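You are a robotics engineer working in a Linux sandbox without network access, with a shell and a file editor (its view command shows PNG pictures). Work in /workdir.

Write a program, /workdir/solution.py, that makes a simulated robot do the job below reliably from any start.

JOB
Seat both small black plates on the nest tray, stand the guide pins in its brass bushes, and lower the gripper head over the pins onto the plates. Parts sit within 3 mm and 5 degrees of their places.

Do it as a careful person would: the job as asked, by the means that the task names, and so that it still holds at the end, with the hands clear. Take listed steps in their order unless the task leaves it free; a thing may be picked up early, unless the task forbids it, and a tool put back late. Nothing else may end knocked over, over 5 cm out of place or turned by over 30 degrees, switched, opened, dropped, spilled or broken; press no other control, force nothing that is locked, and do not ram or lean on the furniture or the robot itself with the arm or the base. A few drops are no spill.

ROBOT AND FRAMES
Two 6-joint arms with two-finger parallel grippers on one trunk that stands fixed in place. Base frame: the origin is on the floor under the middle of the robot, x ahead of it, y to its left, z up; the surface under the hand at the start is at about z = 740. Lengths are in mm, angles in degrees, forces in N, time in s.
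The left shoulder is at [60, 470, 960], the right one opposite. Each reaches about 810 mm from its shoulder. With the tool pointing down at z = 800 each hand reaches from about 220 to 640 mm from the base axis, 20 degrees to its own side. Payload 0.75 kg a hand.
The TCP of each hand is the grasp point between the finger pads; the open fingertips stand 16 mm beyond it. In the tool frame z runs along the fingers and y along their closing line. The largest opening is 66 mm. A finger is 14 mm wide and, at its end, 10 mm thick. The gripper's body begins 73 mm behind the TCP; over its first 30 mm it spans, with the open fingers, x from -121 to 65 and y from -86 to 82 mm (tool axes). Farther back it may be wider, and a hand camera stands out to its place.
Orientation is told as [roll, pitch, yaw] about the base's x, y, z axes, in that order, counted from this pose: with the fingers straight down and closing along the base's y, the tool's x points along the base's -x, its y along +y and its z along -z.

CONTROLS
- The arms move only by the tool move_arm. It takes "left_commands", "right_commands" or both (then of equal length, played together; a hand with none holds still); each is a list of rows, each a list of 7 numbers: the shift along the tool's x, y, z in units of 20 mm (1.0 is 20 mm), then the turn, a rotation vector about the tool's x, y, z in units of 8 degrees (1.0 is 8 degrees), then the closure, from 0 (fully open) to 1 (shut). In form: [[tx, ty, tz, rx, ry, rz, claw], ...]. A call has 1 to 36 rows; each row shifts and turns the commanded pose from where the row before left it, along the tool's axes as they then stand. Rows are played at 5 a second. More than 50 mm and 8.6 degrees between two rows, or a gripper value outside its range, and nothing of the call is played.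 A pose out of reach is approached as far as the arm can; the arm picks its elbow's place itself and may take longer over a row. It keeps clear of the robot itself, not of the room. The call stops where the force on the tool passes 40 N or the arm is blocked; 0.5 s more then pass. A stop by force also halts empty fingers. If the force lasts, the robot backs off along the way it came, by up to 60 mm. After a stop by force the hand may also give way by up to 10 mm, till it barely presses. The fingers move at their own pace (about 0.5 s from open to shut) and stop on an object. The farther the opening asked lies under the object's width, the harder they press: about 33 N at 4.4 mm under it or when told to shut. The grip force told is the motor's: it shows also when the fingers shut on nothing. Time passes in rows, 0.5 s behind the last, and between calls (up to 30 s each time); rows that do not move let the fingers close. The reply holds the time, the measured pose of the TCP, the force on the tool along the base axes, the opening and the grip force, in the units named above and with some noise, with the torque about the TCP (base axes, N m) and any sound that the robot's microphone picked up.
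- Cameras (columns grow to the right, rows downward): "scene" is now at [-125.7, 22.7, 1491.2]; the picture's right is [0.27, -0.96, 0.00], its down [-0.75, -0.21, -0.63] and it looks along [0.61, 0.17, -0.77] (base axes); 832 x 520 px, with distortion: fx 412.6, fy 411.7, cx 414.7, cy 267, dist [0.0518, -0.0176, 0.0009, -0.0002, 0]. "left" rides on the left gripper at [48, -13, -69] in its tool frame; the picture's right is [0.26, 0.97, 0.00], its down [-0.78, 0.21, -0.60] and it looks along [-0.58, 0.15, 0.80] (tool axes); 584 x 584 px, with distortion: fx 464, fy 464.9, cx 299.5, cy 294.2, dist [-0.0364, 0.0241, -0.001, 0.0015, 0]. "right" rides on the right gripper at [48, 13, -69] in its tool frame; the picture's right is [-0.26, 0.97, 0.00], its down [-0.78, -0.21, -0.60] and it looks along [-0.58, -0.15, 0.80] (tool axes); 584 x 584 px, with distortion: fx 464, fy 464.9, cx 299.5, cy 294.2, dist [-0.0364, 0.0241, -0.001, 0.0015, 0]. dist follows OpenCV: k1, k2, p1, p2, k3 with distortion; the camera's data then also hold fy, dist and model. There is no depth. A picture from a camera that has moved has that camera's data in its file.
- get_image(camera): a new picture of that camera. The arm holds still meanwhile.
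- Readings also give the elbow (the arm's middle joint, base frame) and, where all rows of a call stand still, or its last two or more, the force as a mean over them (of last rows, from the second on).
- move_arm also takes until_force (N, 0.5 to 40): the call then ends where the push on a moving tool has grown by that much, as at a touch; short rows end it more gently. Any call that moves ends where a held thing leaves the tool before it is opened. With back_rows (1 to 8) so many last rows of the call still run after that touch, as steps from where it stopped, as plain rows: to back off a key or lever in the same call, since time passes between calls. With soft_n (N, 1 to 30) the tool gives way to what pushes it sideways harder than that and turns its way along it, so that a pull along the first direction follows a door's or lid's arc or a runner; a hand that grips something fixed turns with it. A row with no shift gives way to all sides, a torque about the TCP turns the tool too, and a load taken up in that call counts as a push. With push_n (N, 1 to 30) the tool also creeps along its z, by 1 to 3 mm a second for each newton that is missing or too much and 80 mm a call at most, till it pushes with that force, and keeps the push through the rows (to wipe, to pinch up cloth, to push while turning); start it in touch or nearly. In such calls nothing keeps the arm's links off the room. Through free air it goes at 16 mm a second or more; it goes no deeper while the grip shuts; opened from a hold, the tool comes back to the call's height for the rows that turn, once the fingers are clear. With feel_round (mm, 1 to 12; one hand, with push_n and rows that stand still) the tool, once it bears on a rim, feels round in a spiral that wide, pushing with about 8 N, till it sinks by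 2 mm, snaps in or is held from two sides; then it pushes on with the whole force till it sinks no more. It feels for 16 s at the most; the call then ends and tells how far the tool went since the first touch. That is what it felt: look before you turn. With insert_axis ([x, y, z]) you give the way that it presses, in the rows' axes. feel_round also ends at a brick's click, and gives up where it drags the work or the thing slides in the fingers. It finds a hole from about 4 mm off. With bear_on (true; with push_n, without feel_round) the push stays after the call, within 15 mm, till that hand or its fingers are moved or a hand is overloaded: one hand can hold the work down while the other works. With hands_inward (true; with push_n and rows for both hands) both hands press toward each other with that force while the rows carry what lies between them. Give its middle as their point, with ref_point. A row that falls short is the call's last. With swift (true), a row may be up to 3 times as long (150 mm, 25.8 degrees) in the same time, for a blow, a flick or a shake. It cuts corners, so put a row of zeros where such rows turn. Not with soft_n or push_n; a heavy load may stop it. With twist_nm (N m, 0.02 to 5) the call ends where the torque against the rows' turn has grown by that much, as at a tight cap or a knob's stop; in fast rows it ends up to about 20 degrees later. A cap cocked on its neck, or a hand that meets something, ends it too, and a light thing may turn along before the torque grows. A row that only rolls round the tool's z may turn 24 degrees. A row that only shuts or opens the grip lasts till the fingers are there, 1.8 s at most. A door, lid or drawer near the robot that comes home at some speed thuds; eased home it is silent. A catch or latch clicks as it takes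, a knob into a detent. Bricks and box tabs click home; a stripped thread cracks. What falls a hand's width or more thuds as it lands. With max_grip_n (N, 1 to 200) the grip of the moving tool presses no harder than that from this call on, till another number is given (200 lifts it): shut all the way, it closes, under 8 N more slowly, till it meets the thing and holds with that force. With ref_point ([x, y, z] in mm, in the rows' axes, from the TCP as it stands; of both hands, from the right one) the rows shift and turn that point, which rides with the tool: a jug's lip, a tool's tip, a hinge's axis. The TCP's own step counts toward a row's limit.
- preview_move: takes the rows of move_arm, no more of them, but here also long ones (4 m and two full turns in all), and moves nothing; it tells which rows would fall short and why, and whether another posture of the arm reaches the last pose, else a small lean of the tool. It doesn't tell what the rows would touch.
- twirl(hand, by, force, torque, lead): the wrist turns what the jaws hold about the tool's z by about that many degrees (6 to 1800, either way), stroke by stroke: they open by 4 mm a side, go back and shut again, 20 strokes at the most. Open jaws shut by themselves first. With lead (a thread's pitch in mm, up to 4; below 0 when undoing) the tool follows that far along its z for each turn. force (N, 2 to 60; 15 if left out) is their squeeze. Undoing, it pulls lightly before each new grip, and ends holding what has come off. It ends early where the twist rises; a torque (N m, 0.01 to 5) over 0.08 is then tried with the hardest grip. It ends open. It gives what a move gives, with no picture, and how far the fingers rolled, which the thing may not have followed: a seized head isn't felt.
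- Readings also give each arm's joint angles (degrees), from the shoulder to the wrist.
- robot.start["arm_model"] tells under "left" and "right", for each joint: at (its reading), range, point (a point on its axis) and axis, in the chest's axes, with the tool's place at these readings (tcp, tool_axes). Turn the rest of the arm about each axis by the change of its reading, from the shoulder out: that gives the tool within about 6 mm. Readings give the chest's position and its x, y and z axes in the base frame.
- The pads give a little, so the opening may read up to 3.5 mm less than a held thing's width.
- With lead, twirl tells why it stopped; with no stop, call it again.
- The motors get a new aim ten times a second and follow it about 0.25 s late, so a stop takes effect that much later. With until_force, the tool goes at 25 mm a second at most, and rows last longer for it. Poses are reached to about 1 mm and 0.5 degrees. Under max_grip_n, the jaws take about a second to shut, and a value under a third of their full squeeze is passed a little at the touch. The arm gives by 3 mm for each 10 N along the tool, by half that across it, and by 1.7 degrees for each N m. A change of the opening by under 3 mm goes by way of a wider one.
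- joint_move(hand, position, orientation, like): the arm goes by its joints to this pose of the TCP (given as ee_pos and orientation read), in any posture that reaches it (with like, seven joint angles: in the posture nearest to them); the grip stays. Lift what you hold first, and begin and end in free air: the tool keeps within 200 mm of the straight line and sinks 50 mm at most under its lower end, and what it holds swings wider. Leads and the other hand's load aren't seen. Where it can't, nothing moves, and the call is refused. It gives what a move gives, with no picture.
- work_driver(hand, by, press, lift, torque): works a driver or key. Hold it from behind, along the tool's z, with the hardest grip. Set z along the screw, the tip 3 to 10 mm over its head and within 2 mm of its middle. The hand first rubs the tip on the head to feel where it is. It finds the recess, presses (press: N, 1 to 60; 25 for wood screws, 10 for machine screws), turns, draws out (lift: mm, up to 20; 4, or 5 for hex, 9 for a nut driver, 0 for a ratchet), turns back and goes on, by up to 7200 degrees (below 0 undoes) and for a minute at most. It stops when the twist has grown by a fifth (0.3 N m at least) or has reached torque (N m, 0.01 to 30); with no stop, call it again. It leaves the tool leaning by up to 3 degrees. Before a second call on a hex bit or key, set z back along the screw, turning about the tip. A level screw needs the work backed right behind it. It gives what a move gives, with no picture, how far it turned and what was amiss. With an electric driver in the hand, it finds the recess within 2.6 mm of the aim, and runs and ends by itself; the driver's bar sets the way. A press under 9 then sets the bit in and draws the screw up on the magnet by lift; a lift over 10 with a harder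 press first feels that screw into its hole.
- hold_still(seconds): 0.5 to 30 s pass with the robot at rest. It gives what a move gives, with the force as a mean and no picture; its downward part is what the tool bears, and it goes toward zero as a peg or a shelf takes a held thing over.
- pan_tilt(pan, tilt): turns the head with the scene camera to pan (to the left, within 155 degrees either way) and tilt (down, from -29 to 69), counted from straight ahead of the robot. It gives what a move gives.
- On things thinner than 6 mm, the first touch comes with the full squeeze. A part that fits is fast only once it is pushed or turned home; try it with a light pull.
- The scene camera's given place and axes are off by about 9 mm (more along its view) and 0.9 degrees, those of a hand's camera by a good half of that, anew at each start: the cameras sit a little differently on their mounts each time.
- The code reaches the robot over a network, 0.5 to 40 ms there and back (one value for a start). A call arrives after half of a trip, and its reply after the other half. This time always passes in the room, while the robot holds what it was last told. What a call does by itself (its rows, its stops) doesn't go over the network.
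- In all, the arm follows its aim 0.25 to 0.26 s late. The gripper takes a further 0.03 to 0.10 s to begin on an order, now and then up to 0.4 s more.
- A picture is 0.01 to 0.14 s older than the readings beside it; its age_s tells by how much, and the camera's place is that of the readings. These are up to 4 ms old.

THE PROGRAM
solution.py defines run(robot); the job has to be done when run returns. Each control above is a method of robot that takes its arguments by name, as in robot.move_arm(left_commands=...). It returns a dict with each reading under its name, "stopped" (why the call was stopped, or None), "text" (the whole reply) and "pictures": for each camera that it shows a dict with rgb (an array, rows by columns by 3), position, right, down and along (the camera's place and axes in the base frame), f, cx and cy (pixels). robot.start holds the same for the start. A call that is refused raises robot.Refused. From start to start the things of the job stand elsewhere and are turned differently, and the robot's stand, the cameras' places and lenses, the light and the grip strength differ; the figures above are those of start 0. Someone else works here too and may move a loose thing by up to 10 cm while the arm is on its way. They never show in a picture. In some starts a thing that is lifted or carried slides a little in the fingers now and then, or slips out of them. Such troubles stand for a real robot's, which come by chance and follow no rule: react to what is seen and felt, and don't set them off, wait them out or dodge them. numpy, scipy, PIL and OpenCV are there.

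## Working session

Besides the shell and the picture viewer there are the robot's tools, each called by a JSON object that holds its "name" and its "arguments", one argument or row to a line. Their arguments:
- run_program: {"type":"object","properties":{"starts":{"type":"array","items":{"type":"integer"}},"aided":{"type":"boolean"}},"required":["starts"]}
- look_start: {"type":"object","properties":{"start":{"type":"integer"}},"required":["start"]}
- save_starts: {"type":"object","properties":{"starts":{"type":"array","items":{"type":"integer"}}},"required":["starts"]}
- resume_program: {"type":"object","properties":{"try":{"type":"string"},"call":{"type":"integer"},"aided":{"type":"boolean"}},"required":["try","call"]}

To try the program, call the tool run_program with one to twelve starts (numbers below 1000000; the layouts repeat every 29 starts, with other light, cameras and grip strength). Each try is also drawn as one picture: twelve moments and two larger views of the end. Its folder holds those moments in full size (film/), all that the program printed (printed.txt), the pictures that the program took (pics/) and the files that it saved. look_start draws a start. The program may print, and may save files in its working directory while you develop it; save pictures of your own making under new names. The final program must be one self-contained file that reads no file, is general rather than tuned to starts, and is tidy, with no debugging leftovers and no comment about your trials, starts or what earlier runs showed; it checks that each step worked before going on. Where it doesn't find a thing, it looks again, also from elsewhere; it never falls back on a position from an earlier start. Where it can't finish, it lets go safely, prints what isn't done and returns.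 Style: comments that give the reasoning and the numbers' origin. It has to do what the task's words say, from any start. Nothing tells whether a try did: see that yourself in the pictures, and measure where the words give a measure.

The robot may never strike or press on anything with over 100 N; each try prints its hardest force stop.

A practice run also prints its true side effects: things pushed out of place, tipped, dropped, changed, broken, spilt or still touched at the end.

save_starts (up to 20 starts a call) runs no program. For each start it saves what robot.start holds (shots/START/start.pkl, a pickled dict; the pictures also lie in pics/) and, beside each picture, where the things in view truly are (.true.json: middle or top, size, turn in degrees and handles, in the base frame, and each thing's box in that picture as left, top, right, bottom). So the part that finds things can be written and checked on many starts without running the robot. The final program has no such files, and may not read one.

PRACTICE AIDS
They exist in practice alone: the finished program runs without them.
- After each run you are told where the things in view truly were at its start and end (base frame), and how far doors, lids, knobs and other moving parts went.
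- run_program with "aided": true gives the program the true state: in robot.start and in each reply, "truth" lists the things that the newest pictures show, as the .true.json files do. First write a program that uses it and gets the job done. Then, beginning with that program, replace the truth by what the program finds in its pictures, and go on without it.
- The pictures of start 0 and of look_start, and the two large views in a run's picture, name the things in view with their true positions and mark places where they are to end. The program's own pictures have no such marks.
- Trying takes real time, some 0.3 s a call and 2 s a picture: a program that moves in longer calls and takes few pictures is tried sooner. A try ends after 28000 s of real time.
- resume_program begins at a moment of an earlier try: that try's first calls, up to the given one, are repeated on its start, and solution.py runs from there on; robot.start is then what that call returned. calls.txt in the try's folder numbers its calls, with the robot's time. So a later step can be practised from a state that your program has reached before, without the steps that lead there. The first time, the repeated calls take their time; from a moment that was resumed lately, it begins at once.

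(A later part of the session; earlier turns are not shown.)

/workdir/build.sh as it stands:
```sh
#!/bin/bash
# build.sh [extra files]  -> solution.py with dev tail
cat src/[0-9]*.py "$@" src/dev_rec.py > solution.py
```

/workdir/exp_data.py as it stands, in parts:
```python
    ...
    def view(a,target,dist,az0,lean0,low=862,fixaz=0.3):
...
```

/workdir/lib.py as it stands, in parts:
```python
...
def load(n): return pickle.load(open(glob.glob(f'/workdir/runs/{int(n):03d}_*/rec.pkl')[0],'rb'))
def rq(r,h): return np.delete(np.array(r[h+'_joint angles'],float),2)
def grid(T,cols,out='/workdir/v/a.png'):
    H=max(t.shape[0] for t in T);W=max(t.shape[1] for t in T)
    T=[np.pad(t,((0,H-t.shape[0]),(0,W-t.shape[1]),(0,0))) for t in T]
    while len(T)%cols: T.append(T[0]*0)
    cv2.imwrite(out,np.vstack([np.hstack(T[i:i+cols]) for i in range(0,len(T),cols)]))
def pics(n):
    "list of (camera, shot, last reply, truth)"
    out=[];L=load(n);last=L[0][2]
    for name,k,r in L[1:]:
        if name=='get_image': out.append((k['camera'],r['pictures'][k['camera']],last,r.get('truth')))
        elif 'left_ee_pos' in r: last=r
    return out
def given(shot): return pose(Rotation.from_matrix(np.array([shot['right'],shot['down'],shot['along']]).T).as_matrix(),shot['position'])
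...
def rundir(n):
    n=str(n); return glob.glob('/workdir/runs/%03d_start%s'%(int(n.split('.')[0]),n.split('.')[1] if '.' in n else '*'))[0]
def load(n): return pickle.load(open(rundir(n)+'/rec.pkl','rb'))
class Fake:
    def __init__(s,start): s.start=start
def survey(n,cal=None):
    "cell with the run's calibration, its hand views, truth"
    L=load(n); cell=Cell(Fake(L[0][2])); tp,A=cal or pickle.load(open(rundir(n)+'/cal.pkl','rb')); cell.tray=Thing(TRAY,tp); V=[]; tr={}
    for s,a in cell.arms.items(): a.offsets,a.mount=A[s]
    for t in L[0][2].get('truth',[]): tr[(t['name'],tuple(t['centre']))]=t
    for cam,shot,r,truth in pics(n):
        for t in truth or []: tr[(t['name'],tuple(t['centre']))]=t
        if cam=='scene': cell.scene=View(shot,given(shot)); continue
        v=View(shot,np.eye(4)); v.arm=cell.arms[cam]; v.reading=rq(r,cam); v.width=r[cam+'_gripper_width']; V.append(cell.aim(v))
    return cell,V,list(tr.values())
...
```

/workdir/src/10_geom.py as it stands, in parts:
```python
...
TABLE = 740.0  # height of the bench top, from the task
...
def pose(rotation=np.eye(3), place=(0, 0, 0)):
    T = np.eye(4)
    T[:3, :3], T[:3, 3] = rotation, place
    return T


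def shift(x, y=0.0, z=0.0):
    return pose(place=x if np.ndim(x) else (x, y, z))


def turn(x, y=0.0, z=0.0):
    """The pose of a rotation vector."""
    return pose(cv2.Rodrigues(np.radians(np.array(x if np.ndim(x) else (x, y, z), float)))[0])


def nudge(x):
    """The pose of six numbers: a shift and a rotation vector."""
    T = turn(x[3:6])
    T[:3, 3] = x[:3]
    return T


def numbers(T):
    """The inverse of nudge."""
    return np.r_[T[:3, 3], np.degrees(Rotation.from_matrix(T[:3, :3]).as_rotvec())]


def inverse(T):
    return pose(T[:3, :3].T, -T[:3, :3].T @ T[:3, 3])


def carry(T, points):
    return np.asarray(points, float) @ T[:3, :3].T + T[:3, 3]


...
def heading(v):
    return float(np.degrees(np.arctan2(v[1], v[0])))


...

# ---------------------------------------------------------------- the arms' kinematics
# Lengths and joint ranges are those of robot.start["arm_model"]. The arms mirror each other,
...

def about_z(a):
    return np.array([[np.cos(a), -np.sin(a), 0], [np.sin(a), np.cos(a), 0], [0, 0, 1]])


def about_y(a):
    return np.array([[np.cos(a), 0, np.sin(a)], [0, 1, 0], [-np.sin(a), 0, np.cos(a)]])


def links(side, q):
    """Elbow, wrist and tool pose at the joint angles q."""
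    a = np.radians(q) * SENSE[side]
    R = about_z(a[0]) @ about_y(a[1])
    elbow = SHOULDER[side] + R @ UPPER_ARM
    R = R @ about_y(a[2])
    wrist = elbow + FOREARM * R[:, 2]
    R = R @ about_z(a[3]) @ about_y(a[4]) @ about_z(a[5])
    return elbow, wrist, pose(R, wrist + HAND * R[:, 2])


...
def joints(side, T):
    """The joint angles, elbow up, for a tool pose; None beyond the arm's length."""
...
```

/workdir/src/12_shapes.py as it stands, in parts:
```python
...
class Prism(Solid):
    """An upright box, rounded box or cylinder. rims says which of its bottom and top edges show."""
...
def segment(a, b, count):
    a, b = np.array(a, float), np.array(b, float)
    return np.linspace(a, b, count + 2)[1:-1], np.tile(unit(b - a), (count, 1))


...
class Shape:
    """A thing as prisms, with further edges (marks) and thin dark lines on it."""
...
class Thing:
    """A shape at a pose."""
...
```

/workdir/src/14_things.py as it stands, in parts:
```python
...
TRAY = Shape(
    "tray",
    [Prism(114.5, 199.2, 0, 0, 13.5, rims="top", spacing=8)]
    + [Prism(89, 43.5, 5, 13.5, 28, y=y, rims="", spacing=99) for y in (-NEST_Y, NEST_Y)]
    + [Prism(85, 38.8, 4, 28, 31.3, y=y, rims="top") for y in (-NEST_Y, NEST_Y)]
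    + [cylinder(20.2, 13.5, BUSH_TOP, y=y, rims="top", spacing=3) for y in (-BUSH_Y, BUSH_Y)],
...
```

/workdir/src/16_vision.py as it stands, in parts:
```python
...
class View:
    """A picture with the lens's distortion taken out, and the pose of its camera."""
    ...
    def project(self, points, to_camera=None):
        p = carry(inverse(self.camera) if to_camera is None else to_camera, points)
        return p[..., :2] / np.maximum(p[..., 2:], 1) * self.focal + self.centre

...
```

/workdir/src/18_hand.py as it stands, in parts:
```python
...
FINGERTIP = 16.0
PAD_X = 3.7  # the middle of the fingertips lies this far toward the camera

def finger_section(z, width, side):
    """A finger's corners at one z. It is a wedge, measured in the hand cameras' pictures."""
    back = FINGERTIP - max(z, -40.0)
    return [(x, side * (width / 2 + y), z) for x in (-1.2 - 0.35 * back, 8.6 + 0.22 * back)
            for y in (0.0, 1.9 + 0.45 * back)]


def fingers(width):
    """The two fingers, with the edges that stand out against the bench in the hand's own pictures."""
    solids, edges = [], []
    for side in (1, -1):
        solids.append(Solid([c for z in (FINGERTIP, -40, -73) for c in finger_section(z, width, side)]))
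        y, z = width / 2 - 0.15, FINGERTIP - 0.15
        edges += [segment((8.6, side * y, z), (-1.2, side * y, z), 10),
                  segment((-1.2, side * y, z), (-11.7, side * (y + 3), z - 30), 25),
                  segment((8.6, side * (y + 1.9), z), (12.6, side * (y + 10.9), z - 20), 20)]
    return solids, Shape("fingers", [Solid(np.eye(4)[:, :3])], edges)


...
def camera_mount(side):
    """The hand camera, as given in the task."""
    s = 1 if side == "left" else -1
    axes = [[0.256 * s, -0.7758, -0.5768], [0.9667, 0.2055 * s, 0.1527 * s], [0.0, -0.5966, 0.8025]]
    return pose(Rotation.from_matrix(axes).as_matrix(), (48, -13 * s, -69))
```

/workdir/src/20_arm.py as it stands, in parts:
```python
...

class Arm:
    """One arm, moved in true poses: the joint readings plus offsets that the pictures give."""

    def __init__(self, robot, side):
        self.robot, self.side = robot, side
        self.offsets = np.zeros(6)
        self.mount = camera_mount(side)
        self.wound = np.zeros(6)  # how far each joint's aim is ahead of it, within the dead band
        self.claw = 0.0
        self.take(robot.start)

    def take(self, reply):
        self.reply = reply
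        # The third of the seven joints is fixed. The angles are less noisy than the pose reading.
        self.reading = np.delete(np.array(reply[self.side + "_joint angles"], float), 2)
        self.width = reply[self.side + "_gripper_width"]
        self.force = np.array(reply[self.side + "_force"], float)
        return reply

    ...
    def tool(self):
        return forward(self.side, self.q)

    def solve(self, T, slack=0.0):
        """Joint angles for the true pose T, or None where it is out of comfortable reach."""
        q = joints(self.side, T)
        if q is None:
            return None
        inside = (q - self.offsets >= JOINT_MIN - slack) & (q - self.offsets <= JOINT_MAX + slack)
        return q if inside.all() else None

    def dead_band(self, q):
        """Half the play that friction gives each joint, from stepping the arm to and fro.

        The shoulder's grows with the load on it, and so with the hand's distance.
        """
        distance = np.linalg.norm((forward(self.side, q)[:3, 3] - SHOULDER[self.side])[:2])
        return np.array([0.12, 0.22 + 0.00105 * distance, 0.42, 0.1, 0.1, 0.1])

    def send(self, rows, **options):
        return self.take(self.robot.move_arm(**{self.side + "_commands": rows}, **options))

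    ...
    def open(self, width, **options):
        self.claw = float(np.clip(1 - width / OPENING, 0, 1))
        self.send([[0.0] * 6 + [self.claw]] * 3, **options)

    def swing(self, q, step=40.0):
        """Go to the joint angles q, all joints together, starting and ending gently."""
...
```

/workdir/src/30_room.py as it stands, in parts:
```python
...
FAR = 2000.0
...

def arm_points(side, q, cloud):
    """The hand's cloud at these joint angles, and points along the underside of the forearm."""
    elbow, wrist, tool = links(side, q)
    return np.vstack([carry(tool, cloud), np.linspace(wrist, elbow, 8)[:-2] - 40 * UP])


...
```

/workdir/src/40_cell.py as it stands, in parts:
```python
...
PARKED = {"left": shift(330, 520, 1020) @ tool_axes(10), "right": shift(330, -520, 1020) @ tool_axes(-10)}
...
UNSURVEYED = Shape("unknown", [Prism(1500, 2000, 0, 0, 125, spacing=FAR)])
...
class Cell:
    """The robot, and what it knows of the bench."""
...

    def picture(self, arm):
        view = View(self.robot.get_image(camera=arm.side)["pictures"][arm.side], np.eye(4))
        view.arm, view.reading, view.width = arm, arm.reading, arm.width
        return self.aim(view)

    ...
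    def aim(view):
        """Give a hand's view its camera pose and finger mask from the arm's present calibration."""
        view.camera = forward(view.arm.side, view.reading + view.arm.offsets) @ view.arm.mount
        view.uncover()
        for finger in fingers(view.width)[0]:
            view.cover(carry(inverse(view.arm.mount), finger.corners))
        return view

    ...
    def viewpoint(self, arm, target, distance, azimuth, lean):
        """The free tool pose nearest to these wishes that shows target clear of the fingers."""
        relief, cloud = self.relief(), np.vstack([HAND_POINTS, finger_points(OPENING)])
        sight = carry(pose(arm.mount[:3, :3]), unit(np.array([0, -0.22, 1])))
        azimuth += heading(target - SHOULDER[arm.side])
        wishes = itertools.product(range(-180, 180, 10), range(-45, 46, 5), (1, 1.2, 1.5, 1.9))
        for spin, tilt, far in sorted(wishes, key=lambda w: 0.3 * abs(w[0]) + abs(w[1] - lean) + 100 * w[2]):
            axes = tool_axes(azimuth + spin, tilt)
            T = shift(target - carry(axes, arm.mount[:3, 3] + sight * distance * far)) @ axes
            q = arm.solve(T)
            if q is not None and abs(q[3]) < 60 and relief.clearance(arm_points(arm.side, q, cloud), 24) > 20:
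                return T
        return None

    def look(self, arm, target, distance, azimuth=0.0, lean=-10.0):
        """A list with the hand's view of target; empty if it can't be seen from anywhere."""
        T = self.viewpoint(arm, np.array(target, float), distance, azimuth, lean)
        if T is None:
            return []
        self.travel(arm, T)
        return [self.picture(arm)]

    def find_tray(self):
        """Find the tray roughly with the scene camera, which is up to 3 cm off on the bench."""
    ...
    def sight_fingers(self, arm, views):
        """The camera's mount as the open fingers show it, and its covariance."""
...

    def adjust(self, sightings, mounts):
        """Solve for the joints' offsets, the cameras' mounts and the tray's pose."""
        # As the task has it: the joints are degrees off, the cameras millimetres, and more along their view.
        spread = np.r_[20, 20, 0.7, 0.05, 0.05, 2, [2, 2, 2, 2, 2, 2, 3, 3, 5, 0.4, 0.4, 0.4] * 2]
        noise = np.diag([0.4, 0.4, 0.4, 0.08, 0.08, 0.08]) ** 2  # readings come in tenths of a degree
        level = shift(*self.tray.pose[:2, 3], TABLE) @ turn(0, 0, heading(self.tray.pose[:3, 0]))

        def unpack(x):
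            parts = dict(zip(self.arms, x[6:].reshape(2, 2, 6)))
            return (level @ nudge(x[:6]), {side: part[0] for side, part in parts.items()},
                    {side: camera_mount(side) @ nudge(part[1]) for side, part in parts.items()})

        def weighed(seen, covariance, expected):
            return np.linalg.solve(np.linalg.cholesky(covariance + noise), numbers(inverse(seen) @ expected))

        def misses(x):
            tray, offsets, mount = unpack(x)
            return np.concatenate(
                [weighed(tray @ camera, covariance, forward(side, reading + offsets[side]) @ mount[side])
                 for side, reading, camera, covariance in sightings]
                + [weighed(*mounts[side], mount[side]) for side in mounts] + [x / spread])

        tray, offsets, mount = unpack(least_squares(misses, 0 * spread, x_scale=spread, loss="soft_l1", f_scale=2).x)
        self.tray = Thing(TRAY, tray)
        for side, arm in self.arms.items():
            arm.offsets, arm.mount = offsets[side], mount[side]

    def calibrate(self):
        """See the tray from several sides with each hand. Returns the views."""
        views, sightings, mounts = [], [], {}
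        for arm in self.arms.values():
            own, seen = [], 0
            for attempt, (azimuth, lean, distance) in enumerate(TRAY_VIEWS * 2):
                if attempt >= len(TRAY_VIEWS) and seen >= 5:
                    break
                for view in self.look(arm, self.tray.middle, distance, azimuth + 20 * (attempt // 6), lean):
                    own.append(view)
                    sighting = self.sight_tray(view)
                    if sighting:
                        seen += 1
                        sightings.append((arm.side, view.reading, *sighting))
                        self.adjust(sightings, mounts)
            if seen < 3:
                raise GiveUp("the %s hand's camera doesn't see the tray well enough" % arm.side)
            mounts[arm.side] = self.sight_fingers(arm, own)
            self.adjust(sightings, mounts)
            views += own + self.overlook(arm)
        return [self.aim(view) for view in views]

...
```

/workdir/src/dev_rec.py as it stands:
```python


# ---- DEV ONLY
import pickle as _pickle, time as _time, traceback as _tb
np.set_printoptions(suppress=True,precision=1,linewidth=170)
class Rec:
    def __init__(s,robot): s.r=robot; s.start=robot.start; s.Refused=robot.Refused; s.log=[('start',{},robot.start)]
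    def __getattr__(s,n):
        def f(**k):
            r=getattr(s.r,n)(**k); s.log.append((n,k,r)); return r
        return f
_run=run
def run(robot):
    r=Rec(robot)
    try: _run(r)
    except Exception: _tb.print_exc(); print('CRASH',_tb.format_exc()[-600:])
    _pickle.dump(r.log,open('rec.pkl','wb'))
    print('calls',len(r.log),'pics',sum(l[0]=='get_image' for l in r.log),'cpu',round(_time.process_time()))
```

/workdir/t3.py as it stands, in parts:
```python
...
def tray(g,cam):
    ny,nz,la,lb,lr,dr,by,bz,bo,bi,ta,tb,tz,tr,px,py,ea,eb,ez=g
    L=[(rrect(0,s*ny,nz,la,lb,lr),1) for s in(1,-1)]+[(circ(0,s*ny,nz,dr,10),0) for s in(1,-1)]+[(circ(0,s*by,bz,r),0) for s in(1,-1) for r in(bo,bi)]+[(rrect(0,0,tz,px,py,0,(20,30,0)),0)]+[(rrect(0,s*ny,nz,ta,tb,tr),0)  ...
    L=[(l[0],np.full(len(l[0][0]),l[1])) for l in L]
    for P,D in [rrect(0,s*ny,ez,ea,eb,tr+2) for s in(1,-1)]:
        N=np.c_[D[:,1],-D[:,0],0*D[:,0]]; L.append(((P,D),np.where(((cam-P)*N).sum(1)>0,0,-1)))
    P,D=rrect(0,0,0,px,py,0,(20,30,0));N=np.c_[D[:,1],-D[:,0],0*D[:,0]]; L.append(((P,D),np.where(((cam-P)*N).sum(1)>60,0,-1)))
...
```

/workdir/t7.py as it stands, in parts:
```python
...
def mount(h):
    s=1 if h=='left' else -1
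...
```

View /workdir/v/a.png

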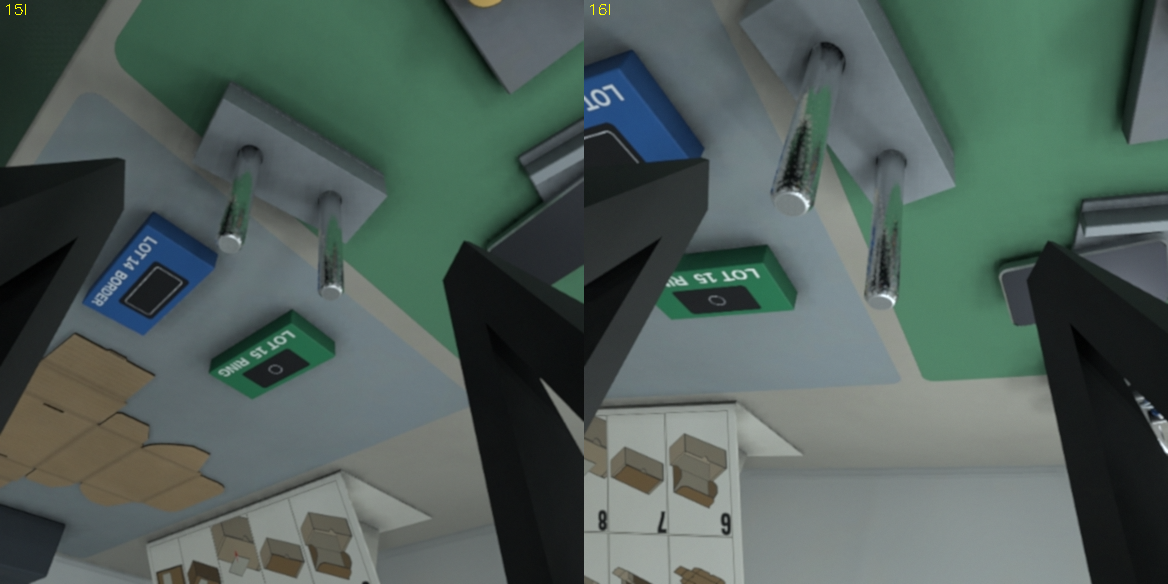

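```bash
cd /workdir && python - <<'E'
import re
s=open('src/10_geom.py').read()
i=s.index('# ---------------------------------------------------------------- the arms\' kinematics')
s=s[:i].rstrip()+'''


def about_z(a):
    return np.array([[np.cos(a), -np.sin(a), 0], [np.sin(a), np.cos(a), 0], [0, 0, 1]])


def about_y(a):
    return np.array([[np.cos(a), 0, np.sin(a)], [0, 1, 0], [-np.sin(a), 0, np.cos(a)]])
'''
open('src/10_geom.py','w').write(s)
open('src/19_linkage.py','w').write('''

# ---------------------------------------------------------------- an arm's kinematics
# Lengths and joint ranges are those of robot.start["arm_model"].

SHOULDER = {"left": np.array([60.0, 470.0, 960.0]), "right": np.array([60.0, -470.0, 960.0])}
UPPER_ARM, FOREARM, HAND = np.array([60.0, 0.0, 300.0]), 300.0, 199.7
# The ranges less a margin. The elbow is straight at 11 degrees and the wrist at 0: near these
# a small step of the tool takes a large one of the joints.
JOINT_MIN = np.array([-170, -100, 26, -120, 14, -170])
JOINT_MAX = np.array([170, 68, 168, 120, 122, 170])


class Linkage:
    """An arm and its camera as they truly are: as given, but for errors that differ at each start."""
    # The usual size of these errors: the shoulder's pose, the joints' zeros, the camera's mount.
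    ERRORS = np.array([6, 2.5, 1.5, 0.25, 0.45, 0.01, 0.7, 0.5, 0.5, 2.5, 2.5, 2.5, 3, 3, 7, 0.4, 0.4, 0.4])

    def __init__(self, side):
        self.side = side
        # The arms mirror each other, so the joints that turn about a link count the other way on the left.
        self.sense = np.array([-1, 1, 1, -1, 1, -1]) if side == "left" else np.ones(6)
        self.given_mount = camera_mount(side)
        self.tune(np.zeros(18))

    def tune(self, errors):
        self.errors = errors
        self.base = shift(SHOULDER[self.side]) @ nudge(errors[:6])
        self.offsets = errors[6:12]
        self.mount = self.given_mount @ nudge(errors[12:])

    def links(self, q):
        """Elbow, wrist and tool pose at the true joint angles q."""
        a = np.radians(q) * self.sense
        R = self.base[:3, :3] @ about_z(a[0]) @ about_y(a[1])
        elbow = self.base[:3, 3] + R @ UPPER_ARM
        R = R @ about_y(a[2])
        wrist = elbow + FOREARM * R[:, 2]
        R = R @ about_z(a[3]) @ about_y(a[4]) @ about_z(a[5])
        return elbow, wrist, pose(R, wrist + HAND * R[:, 2])

    def forward(self, q):
        return self.links(q)[2]

    def eye(self, reading):
        """The camera's pose at these joint readings."""
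        return self.forward(reading + self.offsets) @ self.mount

    def solve(self, T, slack=0.0):
        """True joint angles, elbow up, for a tool pose; None where it is out of comfortable reach."""
        T = inverse(self.base) @ T
        w = T[:3, 3] - HAND * T[:3, 2]
        d, upper, kink = np.linalg.norm(w), np.linalg.norm(UPPER_ARM), np.arctan2(UPPER_ARM[0], UPPER_ARM[2])
        if not 50 < d < upper + FOREARM:
            return None
        waist = np.arctan2(w[1], w[0])
        shoulder = np.arccos(w[2] / d) - np.arccos((upper ** 2 + d ** 2 - FOREARM ** 2) / (2 * upper * d)) - kink
        elbow = np.pi + kink - np.arccos((upper ** 2 + FOREARM ** 2 - d ** 2) / (2 * upper * FOREARM))
        M = (about_z(waist) @ about_y(shoulder + elbow)).T @ T[:3, :3]
        wrist = np.arctan2(M[1, 2], M[0, 2]), np.arccos(np.clip(M[2, 2], -1, 1)), np.arctan2(M[2, 1], -M[2, 0])
        q = np.degrees([waist, shoulder, elbow, *wrist]) * self.sense
        inside = (q - self.offsets >= JOINT_MIN - slack) & (q - self.offsets <= JOINT_MAX + slack)
        return q if inside.all() else None
''')
s=open('src/20_arm.py').read()
s=s.replace('''class Arm:
    """One arm, moved in true poses: the joint readings plus offsets that the pictures give."""

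    def __init__(self, robot, side):
        self.robot, self.side = robot, side
        self.offsets = np.zeros(6)
        self.mount = camera_mount(side)
''','''class Arm(Linkage):
    """One arm, moved in true poses."""

    def __init__(self, robot, side):
        super().__init__(side)
        self.robot = robot
''')
i=s.index('    def solve(self'); j=s.index('    def dead_band')
s=s[:i]+s[j:]
s=s.replace('forward(self.side, ','self.forward(')
s=s.replace('''    def send(self, rows''','''    def rest(self):
        """Wait till the joints stand still."""
        for _ in range(8):
            before = self.reading
            self.take(self.robot.hold_still(seconds=0.5))
            if np.abs(self.reading - before).max() < 0.15:
                return

    def send(self, rows''')
open('src/20_arm.py','w').write(s)
s=open('src/30_room.py').read()
s=s.replace('def arm_points(side, q, cloud)','def arm_points(arm, q, cloud)').replace('links(side, q)','arm.links(q)').replace('arm_points(arm.side,','arm_points(arm,')
open('src/30_room.py','w').write(s)
s=open('src/40_cell.py').read()
s=s.replace('arm_points(arm.side,','arm_points(arm,').replace('forward(view.arm.side, view.reading + view.arm.offsets) @ view.arm.mount','view.arm.eye(view.reading)')
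s=s.replace('''    def picture(self, arm):
''','''    def picture(self, arm):
        arm.rest()
''')
i=s.index('    def adjust(self'); j=s.index('    def calibrate')
s=s[:i]+'''    def adjust(self, sightings, mounts):
        """Solve for the arms' errors and the tray's pose, which lies flat on the bench."""
        spread = np.r_[20, 20, 0.3, 0.02, 0.02, 2, Linkage.ERRORS, Linkage.ERRORS]
        noise = np.diag([0.4, 0.4, 0.4, 0.08, 0.08, 0.08]) ** 2  # readings come in tenths of a degree
        level = shift(*self.tray.pose[:2, 3], TABLE) @ turn(0, 0, heading(self.tray.pose[:3, 0]))

        def weighed(seen, covariance, expected):
            miss = np.linalg.solve(np.linalg.cholesky(covariance + noise), numbers(inverse(seen) @ expected))
            return miss / (1 + miss @ miss / 25) ** 0.35  # a sighting that is far out counts little

        def misses(x):
            self.tray = Thing(TRAY, level @ nudge(x[:6]))
            for arm, errors in zip(self.arms.values(), x[6:].reshape(2, -1)):
                arm.tune(errors)
            return np.concatenate(
                [weighed(self.tray.pose @ camera, covariance, arm.eye(reading))
                 for arm, reading, camera, covariance in sightings]
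                + [weighed(*mounts[arm], arm.mount) for arm in mounts] + [x / spread])

        guess = np.concatenate([np.zeros(6)] + [arm.errors for arm in self.arms.values()])
        misses(least_squares(misses, guess, x_scale=spread, ftol=1e-4).x)

'''+s[j:]
s=s.replace('sightings.append((arm.side, view.reading','sightings.append((arm, view.reading').replace('mounts[arm.side] =','mounts[arm] =')
s=s.replace('abs(q[3]) < 60 and relief','abs(q[3]) < 60 and q[2] > 32 and relief')
open('src/40_cell.py','w').write(s)
s=open('src/18_hand.py').read()
s=s.replace('''        edges += [segment((8.6, side * y, z), (-1.2, side * y, z), 10),
                  segment((-1.2, side * y, z), (-11.7, side * (y + 3), z - 30), 25),
                  segment((8.6, side * (y + 1.9), z), (12.6, side * (y + 10.9), z - 20), 20)]''','''        edges += [segment((8.7, side * y, z), (-1.1, side * y, z), 10),
                  segment((-1.1, side * y, z), (-11.75, side * (y + 3), z - 29.9), 25),
                  segment((8.7, side * (y + 1.9), z), (12.6, side * (y + 10.9), z - 20), 20)]''').replace('(-1.2 - 0.35 * back, 8.6 + 0.22 * back)','(-1.1 - 0.35 * back, 8.7 + 0.22 * back)').replace('PAD_X = 3.7','PAD_X = 3.8')
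open('src/18_hand.py','w').write(s)
s=open('lib.py').read()
i=s.index('def survey(')
s=s[:i]+'''def views_of(n,cell):
    V=[]; tr={}
    for t in load(n)[0][2].get('truth',[]): tr[(t['name'],tuple(t['centre']))]=t
    for cam,shot,r,truth in pics(n):
        for t in truth or []: tr[(t['name'],tuple(t['centre']))]=t
        if cam=='scene': cell.scene=View(shot,given(shot)); continue
        v=View(shot,np.eye(4)); v.arm=cell.arms[cam]; v.reading=rq(r,cam); v.width=r[cam+'_gripper_width']; V.append(cell.aim(v))
    return V,list(tr.values())
def survey(n):
    "cell with the run's calibration, its hand views, truth"
    L=load(n); cell=Cell(Fake(L[0][2])); tp,A=pickle.load(open(rundir(n)+'/cal.pkl','rb')); cell.tray=Thing(TRAY,tp)
    for s,a in cell.arms.items(): a.tune(A[s])
    return (cell,*views_of(n,cell))
def savecal(cell,f='cal.pkl'): pickle.dump((cell.tray.pose,{s:a.errors for s,a in cell.arms.items()}),open(f,'wb'))
SETS=['12.0']+['13.%d'%s for s in(1,9,10,12,13,20,23,24,26)]
'''
open('lib.py','w').write(s)
E
cat > t23.py <<'E'
from lib import *
import time
D=pickle.load(open('sight.pkl','rb'))
for n,(c,S,M) in D.items():
    cell=Cell(Fake(load(n)[0][2])); cell.tray=Thing(TRAY,shift(c[0]+10,c[1]-10,TABLE)); t=time.time()
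    S=[(cell.arms[s[0]],*s[1:]) for s in S]; cell.adjust(S,{})
    V,_=views_of(n,cell); M={a:cell.sight_fingers(a,[v for v in V if v.arm is a]) for a in cell.arms.values()}
    dm=[numbers(inverse(a.mount)@M[a][0]) for a in M]
    cell.adjust(S,M); savecal(cell,rundir(n)+'/cal.pkl')
    R=np.array([carry(inverse(cell.tray.pose@s[2])@s[0].eye(s[1])@inverse(s[2]),[0,0,30])-carry(inverse(s[2]),[0,0,30]) for s in S])
    print(n,numbers(inverse(shift(c[0],c[1],TABLE))@cell.tray.pose),*dm,'res',np.median(np.abs(R),0),np.abs(R).max(0),round(time.time()-t,1))
E
python t23.py
```

```text
12.0 [ 4.01 -0.19 -0.01  0.   -0.    0.14] [-0.39 -0.31 -0.72 -0.18  0.14  0.05] [-0.17 -0.31 -0.61 -0.05 -0.06 -0.21] res [0.24 0.27 0.12] [1.29 2.47 0.55] 5.2
13.1 [ 0.37 -2.75 -0.04  0.   -0.   -0.19] [-0.3  -0.69  0.42 -0.16  0.07  0.09] [ 0.31 -0.68  0.22 -0.15 -0.32  0.19] res [0.34 0.26 0.31] [0.75 0.61 0.56] 5.5
13.9 [-4.59  0.73 -0.05  0.   -0.    0.09] [-0.12 -0.74  0.33 -0.19  0.01  0.22] [ 0.   -0.65 -0.15 -0.11 -0.24  0.11] res [0.15 0.21 0.2 ] [0.46 0.69 0.68] 5.6
13.10 [ 5.94 -0.83 -0.02  0.   -0.   -0.04] [-0.37 -0.67 -0.33 -0.19  0.18 -0.03] [-0.23 -0.82 -0.55 -0.29  0.26 -0.35] res [0.16 0.19 0.2 ] [0.48 0.63 0.81] 7.0
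13.12 [ 0.7  -0.62 -0.03  0.   -0.   -0.27] [-0.73 -1.04  0.77 -0.29  0.51 -0.44] [-0.37 -1.07  0.47 -0.3  -0.22  0.1 ] res [0.21 0.21 0.18] [0.76 0.68 0.87] 5.3
13.13 [-4.09  1.24 -0.04  0.   -0.    0.12] [-0.62 -0.89  0.33 -0.11  0.31 -0.21] [-0.32 -1.15  1.09 -0.31 -0.16 -0.01] res [0.22 0.18 0.25] [0.58 0.53 0.41] 3.0
13.20 [-2.46  2.3  -0.02  0.   -0.    0.65] [-0.09 -0.75 -0.6  -0.24  0.08  0.1 ] [-0.02 -1.11  1.19 -0.15 -0.18  0.11] res [0.13 0.26 0.24] [0.68 0.88 0.59] 3.3
13.23 [ 2.77  3.19 -0.04 -0.   -0.    0.78] [ 0.04 -0.59  0.68 -0.12 -0.07  0.28] [-0.01 -0.72 -0.4  -0.14 -0.31  0.39] res [0.22 0.26 0.25] [ 6.36 22.83  2.11] 3.6
13.24 [-2.63  3.91  0.01  0.   -0.    0.34] [-0.03 -0.64 -0.57 -0.11  0.13  0.04] [ 0.36 -0.83 -0.02 -0.17 -0.51  0.49] res [0.08 0.16 0.27] [0.45 0.35 1.67] 4.2
13.26 [-3.95 -3.47 -0.03  0.   -0.   -0.41] [ 0.13 -0.65 -0.54 -0.15 -0.01  0.26] [-0.49 -0.71  0.39 -0.09  0.2  -0.3 ] res [0.19 0.16 0.27] [0.49 0.59 0.78] 5.7
```

```bash
cd /workdir && python - <<'E'
from lib import *
for p in ((8.7,32.85,15.85),(-1.1,32.85,15.85),(-11.75,35.85,-14.05),(8.7,34.75,15.85),(12.6,43.75,-4.15)):
    print(p,np.mean([carry(camera_mount(s)@nudge([.2,.75,0,.18,0,0])@inverse(camera_mount(s)),np.array(p)*(1,k,1))*(1,k,1) for s in SHOULDER for k in(1,-1)],0))
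E
cat > exp_close.py <<'E'

def run(robot):
    import pickle
    cell=Cell(robot)
    for s,a in cell.arms.items(): a.swing(a.solve(PARKED[s]))
    cell.find_tray()
    cell.things=[Thing(UNSURVEYED,shift(0,0,TABLE))]
    cell.overlook=lambda *a:[]
    views=cell.calibrate()
    pickle.dump((cell.tray.pose,{s:a.errors for s,a in cell.arms.items()}),open('cal.pkl','wb'))
    print('calibrated',len(views))
    T={(t['name'],tuple(t['centre'])):t for l in robot.log for t in l[2].get('truth',[]) if 'centre' in t}
    cell.things=[Thing(Shape('u',[Prism(1500,2000,0,0,85,spacing=FAR)]),shift(0,0,TABLE))]
    for name,n in(('gripper head',8),('small black plate',2),('pin block',4),('parking stand',2),('ribbed rest',2)):
        for t in T.values():
            if t['name']!=name: continue
            c=np.array(t['centre']); arm=min(cell.arms.values(),key=lambda a:np.linalg.norm(c-SHOULDER[a.side]))
            for i in range(n):
                v=cell.look(arm,c+(0,0,25*(name=='pin block')),200 if n>2 else 210,-150+300*i/(n-1) if n>2 else -60+120*i,(-20,25)[i%2])
                print(name,arm.side,len(v))
E
./build.sh exp_close.py
```

```text
(8.7, 32.85, 15.85) [ 8.38 32.85 15.53]
(-1.1, 32.85, 15.85) [-1.42 32.85 15.56]
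(-11.75, 35.85, -14.05) [-12.16  35.85 -14.31]
(8.7, 34.75, 15.85) [ 8.38 34.75 15.53]
(12.6, 43.75, -4.15) [12.22 43.75 -4.48]
```

```bash
cd /workdir && python - <<'E'
s=open('src/18_hand.py').read()
s=s.replace('FINGERTIP - 0.15','FINGERTIP - 0.4').replace('segment((8.7, side * y, z), (-1.1, side * y, z), 10)','segment((8.4, side * y, z), (-1.4, side * y, z), 10)').replace('segment((-1.1, side * y, z), (-11.75, side * (y + 3), z - 29.9), 25)','segment((-1.4, side * y, z), (-12.2, side * (y + 3), z - 30), 25)').replace('segment((8.7, side * (y + 1.9), z), (12.6,','segment((8.4, side * (y + 1.9), z), (12.2,').replace('(-1.1 - 0.35 * back, 8.7 + 0.22 * back)','(-1.4 - 0.36 * back, 8.4 + 0.22 * back)').replace('PAD_X = 3.8','PAD_X = 3.5')
open('src/18_hand.py','w').write(s)
E
./build.sh exp_close.py
```

```text
(no output)
```

{"name": "run_program", "arguments": {
  "starts": [25,26],
  "aided": true
}}

```text
start 25: the program ran to its end; ended at 238 s after 111 calls; force stops 0; side effects: none; picture: runs/014_start25/film.png
truly, at the start (base frame, mm): small black plate middle [452.0, 58.0, 760.0], turned -89.0 degrees; guide pin middle [317.0, -12.0, 792.0], turned -88.0 degrees; small black plate middle [545.0, -56.0, 744.0], turned 16.0 degrees; guide pin middle [367.0, -10.0, 792.0], turned -88.0 degrees; gripper head middle [396.0, -110.0, 785.0], turned 5.0 degrees; nest tray middle [315.0, 140.0, 757.0], turned -90.0 degrees; case middle [320.0, -205.0, 748.0], turned -87.0 degrees; red plug middle [392.0, 351.0, 746.0], turned -90.0 degrees; blue plug middle [324.0, 351.0, 746.0], turned -90.0 degrees; case middle [440.0, -205.0, 748.0], turned -92.0 degrees; parking stand middle [555.0, 145.0, 761.0], turned -90.0 degrees; pin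 block middle [342.0, -11.0, 752.0], turned -88.0 degrees; ribbed rest middle [452.0, 18.0, 748.0], turned -89.0 degrees; yellow plug middle [256.0, 351.0, 746.0], turned -90.0 degrees; brown mailer left inner wall middle [353.0, -339.0, 741.0], turned to -0.0 degrees (shut 90.0, open 0.0); brown mailer left wall top middle [353.0, -370.0, 741.0], turned to -0.0 degrees (shut 90.0, open 0.0)
truly, at the end (base frame, mm): small black plate middle [452.0, 58.0, 760.0], turned -89.0 degrees; guide pin middle [317.0, -12.0, 792.0], turned -88.0 degrees; small black plate middle [545.0, -56.0, 744.0], turned 16.0 degrees; guide pin middle [367.0, -10.0, 792.0], turned -88.0 degrees; gripper head middle [396.0, -110.0, 785.0], turned 5.0 degrees; pin block middle [342.0, -11.0, 752.0], turned -88.0 degrees; ribbed rest middle [452.0, 18.0, 748.0], turned -89.0 degrees; nest tray middle [315.0, 140.0, 757.0], turned -90.0 degrees; case middle [440.0, -205.0, 748.0], turned -92.0 degrees; parking stand middle [555.0, 145.0, 761.0], turned -90.0 degrees; case middle [320.0, -205.0, 748.0], turned -87.0 degrees; brown mailer middle [353.0, -515.0, 741.0], turned -90.0 degrees; brown mailer front wall middle [279.0, -515.0, 741.0], turned to 0.0 degrees (shut 90.0, open 0.0); brown mailer back wall middle [428.0, -515.0, 741.0], turned to -0.0 degrees (shut 90.0, open 0.0); brown mailer right front ear middle [280.0, -615.0, 741.0], turned to -0.0 degrees (shut 90.0, open 0.0); brown mailer right outer wall middle [353.0, -628.0, 741.0], turned to -0.0 degrees (shut 90.0, open 0.0)
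truly, parts that move: brown mailer left inner wall turns from 90 (shut) to 0 (open) degrees: -0 at the start, -0 to -0 on the way, -0 at the end; brown mailer left wall top turns from 90 (shut) to 0 (open) degrees: -0 at the start, -0 to -0 on the way, -0 at the end; brown mailer front wall turns from 90 (shut) to 0 (open) degrees: 0 at the start, 0 to 0 on the way, 0 at the end; brown mailer back wall turns from 90 (shut) to 0 (open) degrees: -0 at the start, -0 to -0 on the way, -0 at the end; brown mailer right front ear turns from 90 (shut) to 0 (open) degrees: -0 at the start, -0 to -0 on the way, -0 at the end; brown mailer right outer wall turns from 90 (shut) to 0 (open) degrees: -0 at the start, -0 to -0 on the way, -0 at the end; brown mailer left front ear turns from 90 (shut) to 0 (open) degrees: -0 at the start, -0 to -0 on the way, -0 at the end; brown mailer left outer wall turns from 90 (shut) to 0 (open) degrees: -0 at the start, -0 to -0 on the way, -0 at the end
calibrated 12
gripper head right 1
gripper head right 1
gripper head right 1
gripper head right 1
gripper head right 1
gripper head right 1
gripper head right 1
gripper head right 1
small black plate left 1
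small black plate left 1
small black plate right 1
small black plate right 1
pin block right 1
pin block right 1
pin block right 1
pin block right 1
parking stand left 1
parking stand left 1
ribbed rest left 1
ribbed rest left 1
calls 112 pics 33 cpu 33

start 26: the program ran to its end; ended at 244 s after 116 calls; force stops 0; side effects: none; picture: runs/014_start26/film.png
truly, at the start (base frame, mm): small black plate middle [584.0, -98.0, 744.0], turned -99.0 degrees; guide pin middle [288.0, -124.0, 792.0], turned -92.0 degrees; small black plate middle [423.0, -212.0, 744.0], turned -72.0 degrees; guide pin middle [338.0, -126.0, 792.0], turned -92.0 degrees; gripper head middle [440.0, 68.0, 760.0], turned 126.0 degrees; nest tray middle [315.0, 40.0, 757.0], turned -90.0 degrees; case middle [320.0, -305.0, 748.0], turned -87.0 degrees; parking stand middle [538.0, 53.0, 761.0], turned -86.0 degrees; blue plug middle [324.0, 252.0, 746.0], turned -90.0 degrees; red plug middle [392.0, 252.0, 746.0], turned -90.0 degrees; pin block middle [313.0, -125.0, 752.0], turned -92.0 degrees; case middle [440.0, -305.0, 748.0], turned -92.0 degrees; ribbed rest middle [455.0, -85.0, 748.0], turned -90.0 degrees; yellow plug middle [256.0, 252.0, 746.0], turned -90.0 degrees; brown mailer left inner wall middle [353.0, -439.0, 741.0], turned to -0.0 degrees (shut 90.0, open 0.0); brown mailer left wall top middle [353.0, -470.0, 741.0], turned to -0.0 degrees (shut 90.0, open 0.0)
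truly, at the end (base frame, mm): small black plate middle [584.0, -98.0, 744.0], turned -99.0 degrees; guide pin middle [288.0, -124.0, 792.0], turned -92.0 degrees; small black plate middle [423.0, -212.0, 744.0], turned -72.0 degrees; guide pin middle [338.0, -126.0, 792.0], turned -92.0 degrees; gripper head middle [440.0, 68.0, 760.0], turned 126.0 degrees; ribbed rest middle [455.0, -85.0, 748.0], turned -90.0 degrees; pin block middle [313.0, -125.0, 752.0], turned -92.0 degrees; case middle [440.0, -305.0, 748.0], turned -92.0 degrees; parking stand middle [538.0, 53.0, 761.0], turned -86.0 degrees; nest tray middle [315.0, 40.0, 757.0], turned -90.0 degrees; case middle [320.0, -305.0, 748.0], turned -87.0 degrees; blue plug middle [358.0, 342.0, 746.0], turned -90.0 degrees; yellow plug middle [290.0, 342.0, 746.0], turned -90.0 degrees; valve panel middle [535.0, 440.0, 763.0], turned -90.0 degrees; red plug middle [426.0, 342.0, 746.0], turned -90.0 degrees; brown mailer left inner wall middle [353.0, -439.0, 741.0], turned to -0.0 degrees (shut 90.0, open 0.0)
truly, parts that move: brown mailer left inner wall turns from 90 (shut) to 0 (open) degrees: -0 at the start, -0 to -0 on the way, -0 at the end; brown mailer left wall top turns from 90 (shut) to 0 (open) degrees: -0 at the start, -0 to -0 on the way, -0 at the end; brown mailer left outer wall turns from 90 (shut) to 0 (open) degrees: -0 at the start, -0 to -0 on the way, -0 at the end; brown mailer left front ear turns from 90 (shut) to 0 (open) degrees: -0 at the start, -0 to -0 on the way, -0 at the end; brown mailer left back ear turns from 90 (shut) to 0 (open) degrees: 0 at the start, 0 to 0 on the way, 0 at the end; brown mailer front wall turns from 90 (shut) to 0 (open) degrees: 0 at the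 start, 0 to 0 on the way, 0 at the end; brown mailer back wall turns from 90 (shut) to 0 (open) degrees: -0 at the start, -0 to -0 on the way, -0 at the end; brown mailer left lid wing turns from 90 (shut) to 0 (open) degrees: 0 at the start, 0 to 0 on the way, 0 at the end
calibrated 12
gripper head left 1
gripper head left 1
gripper head left 1
gripper head left 1
gripper head left 1
gripper head left 1
gripper head left 1
gripper head left 1
small black plate right 1
small black plate right 1
small black plate right 1
small black plate right 1
pin block right 1
pin block right 1
pin block right 1
pin block right 1
parking stand left 1
parking stand left 1
ribbed rest right 1
ribbed rest right 1
calls 117 pics 33 cpu 35
```

```bash
cd /workdir && cat > t24.py <<'E'
from lib import *
T=[]
for n in('14.25','14.26'):
    cell,V,tr=survey(n); c=np.array([t['centre'] for t in tr if t['name']=='gripper head'][0])
    for v in V[12:20]:
        u=v.project(c); T.append(cv2.getRectSubPix(v.rgb[...,::-1].copy(),(460,400),tuple(map(float,u))))
grid(T,4)
E
python t24.py
```

```text
(no output)
```

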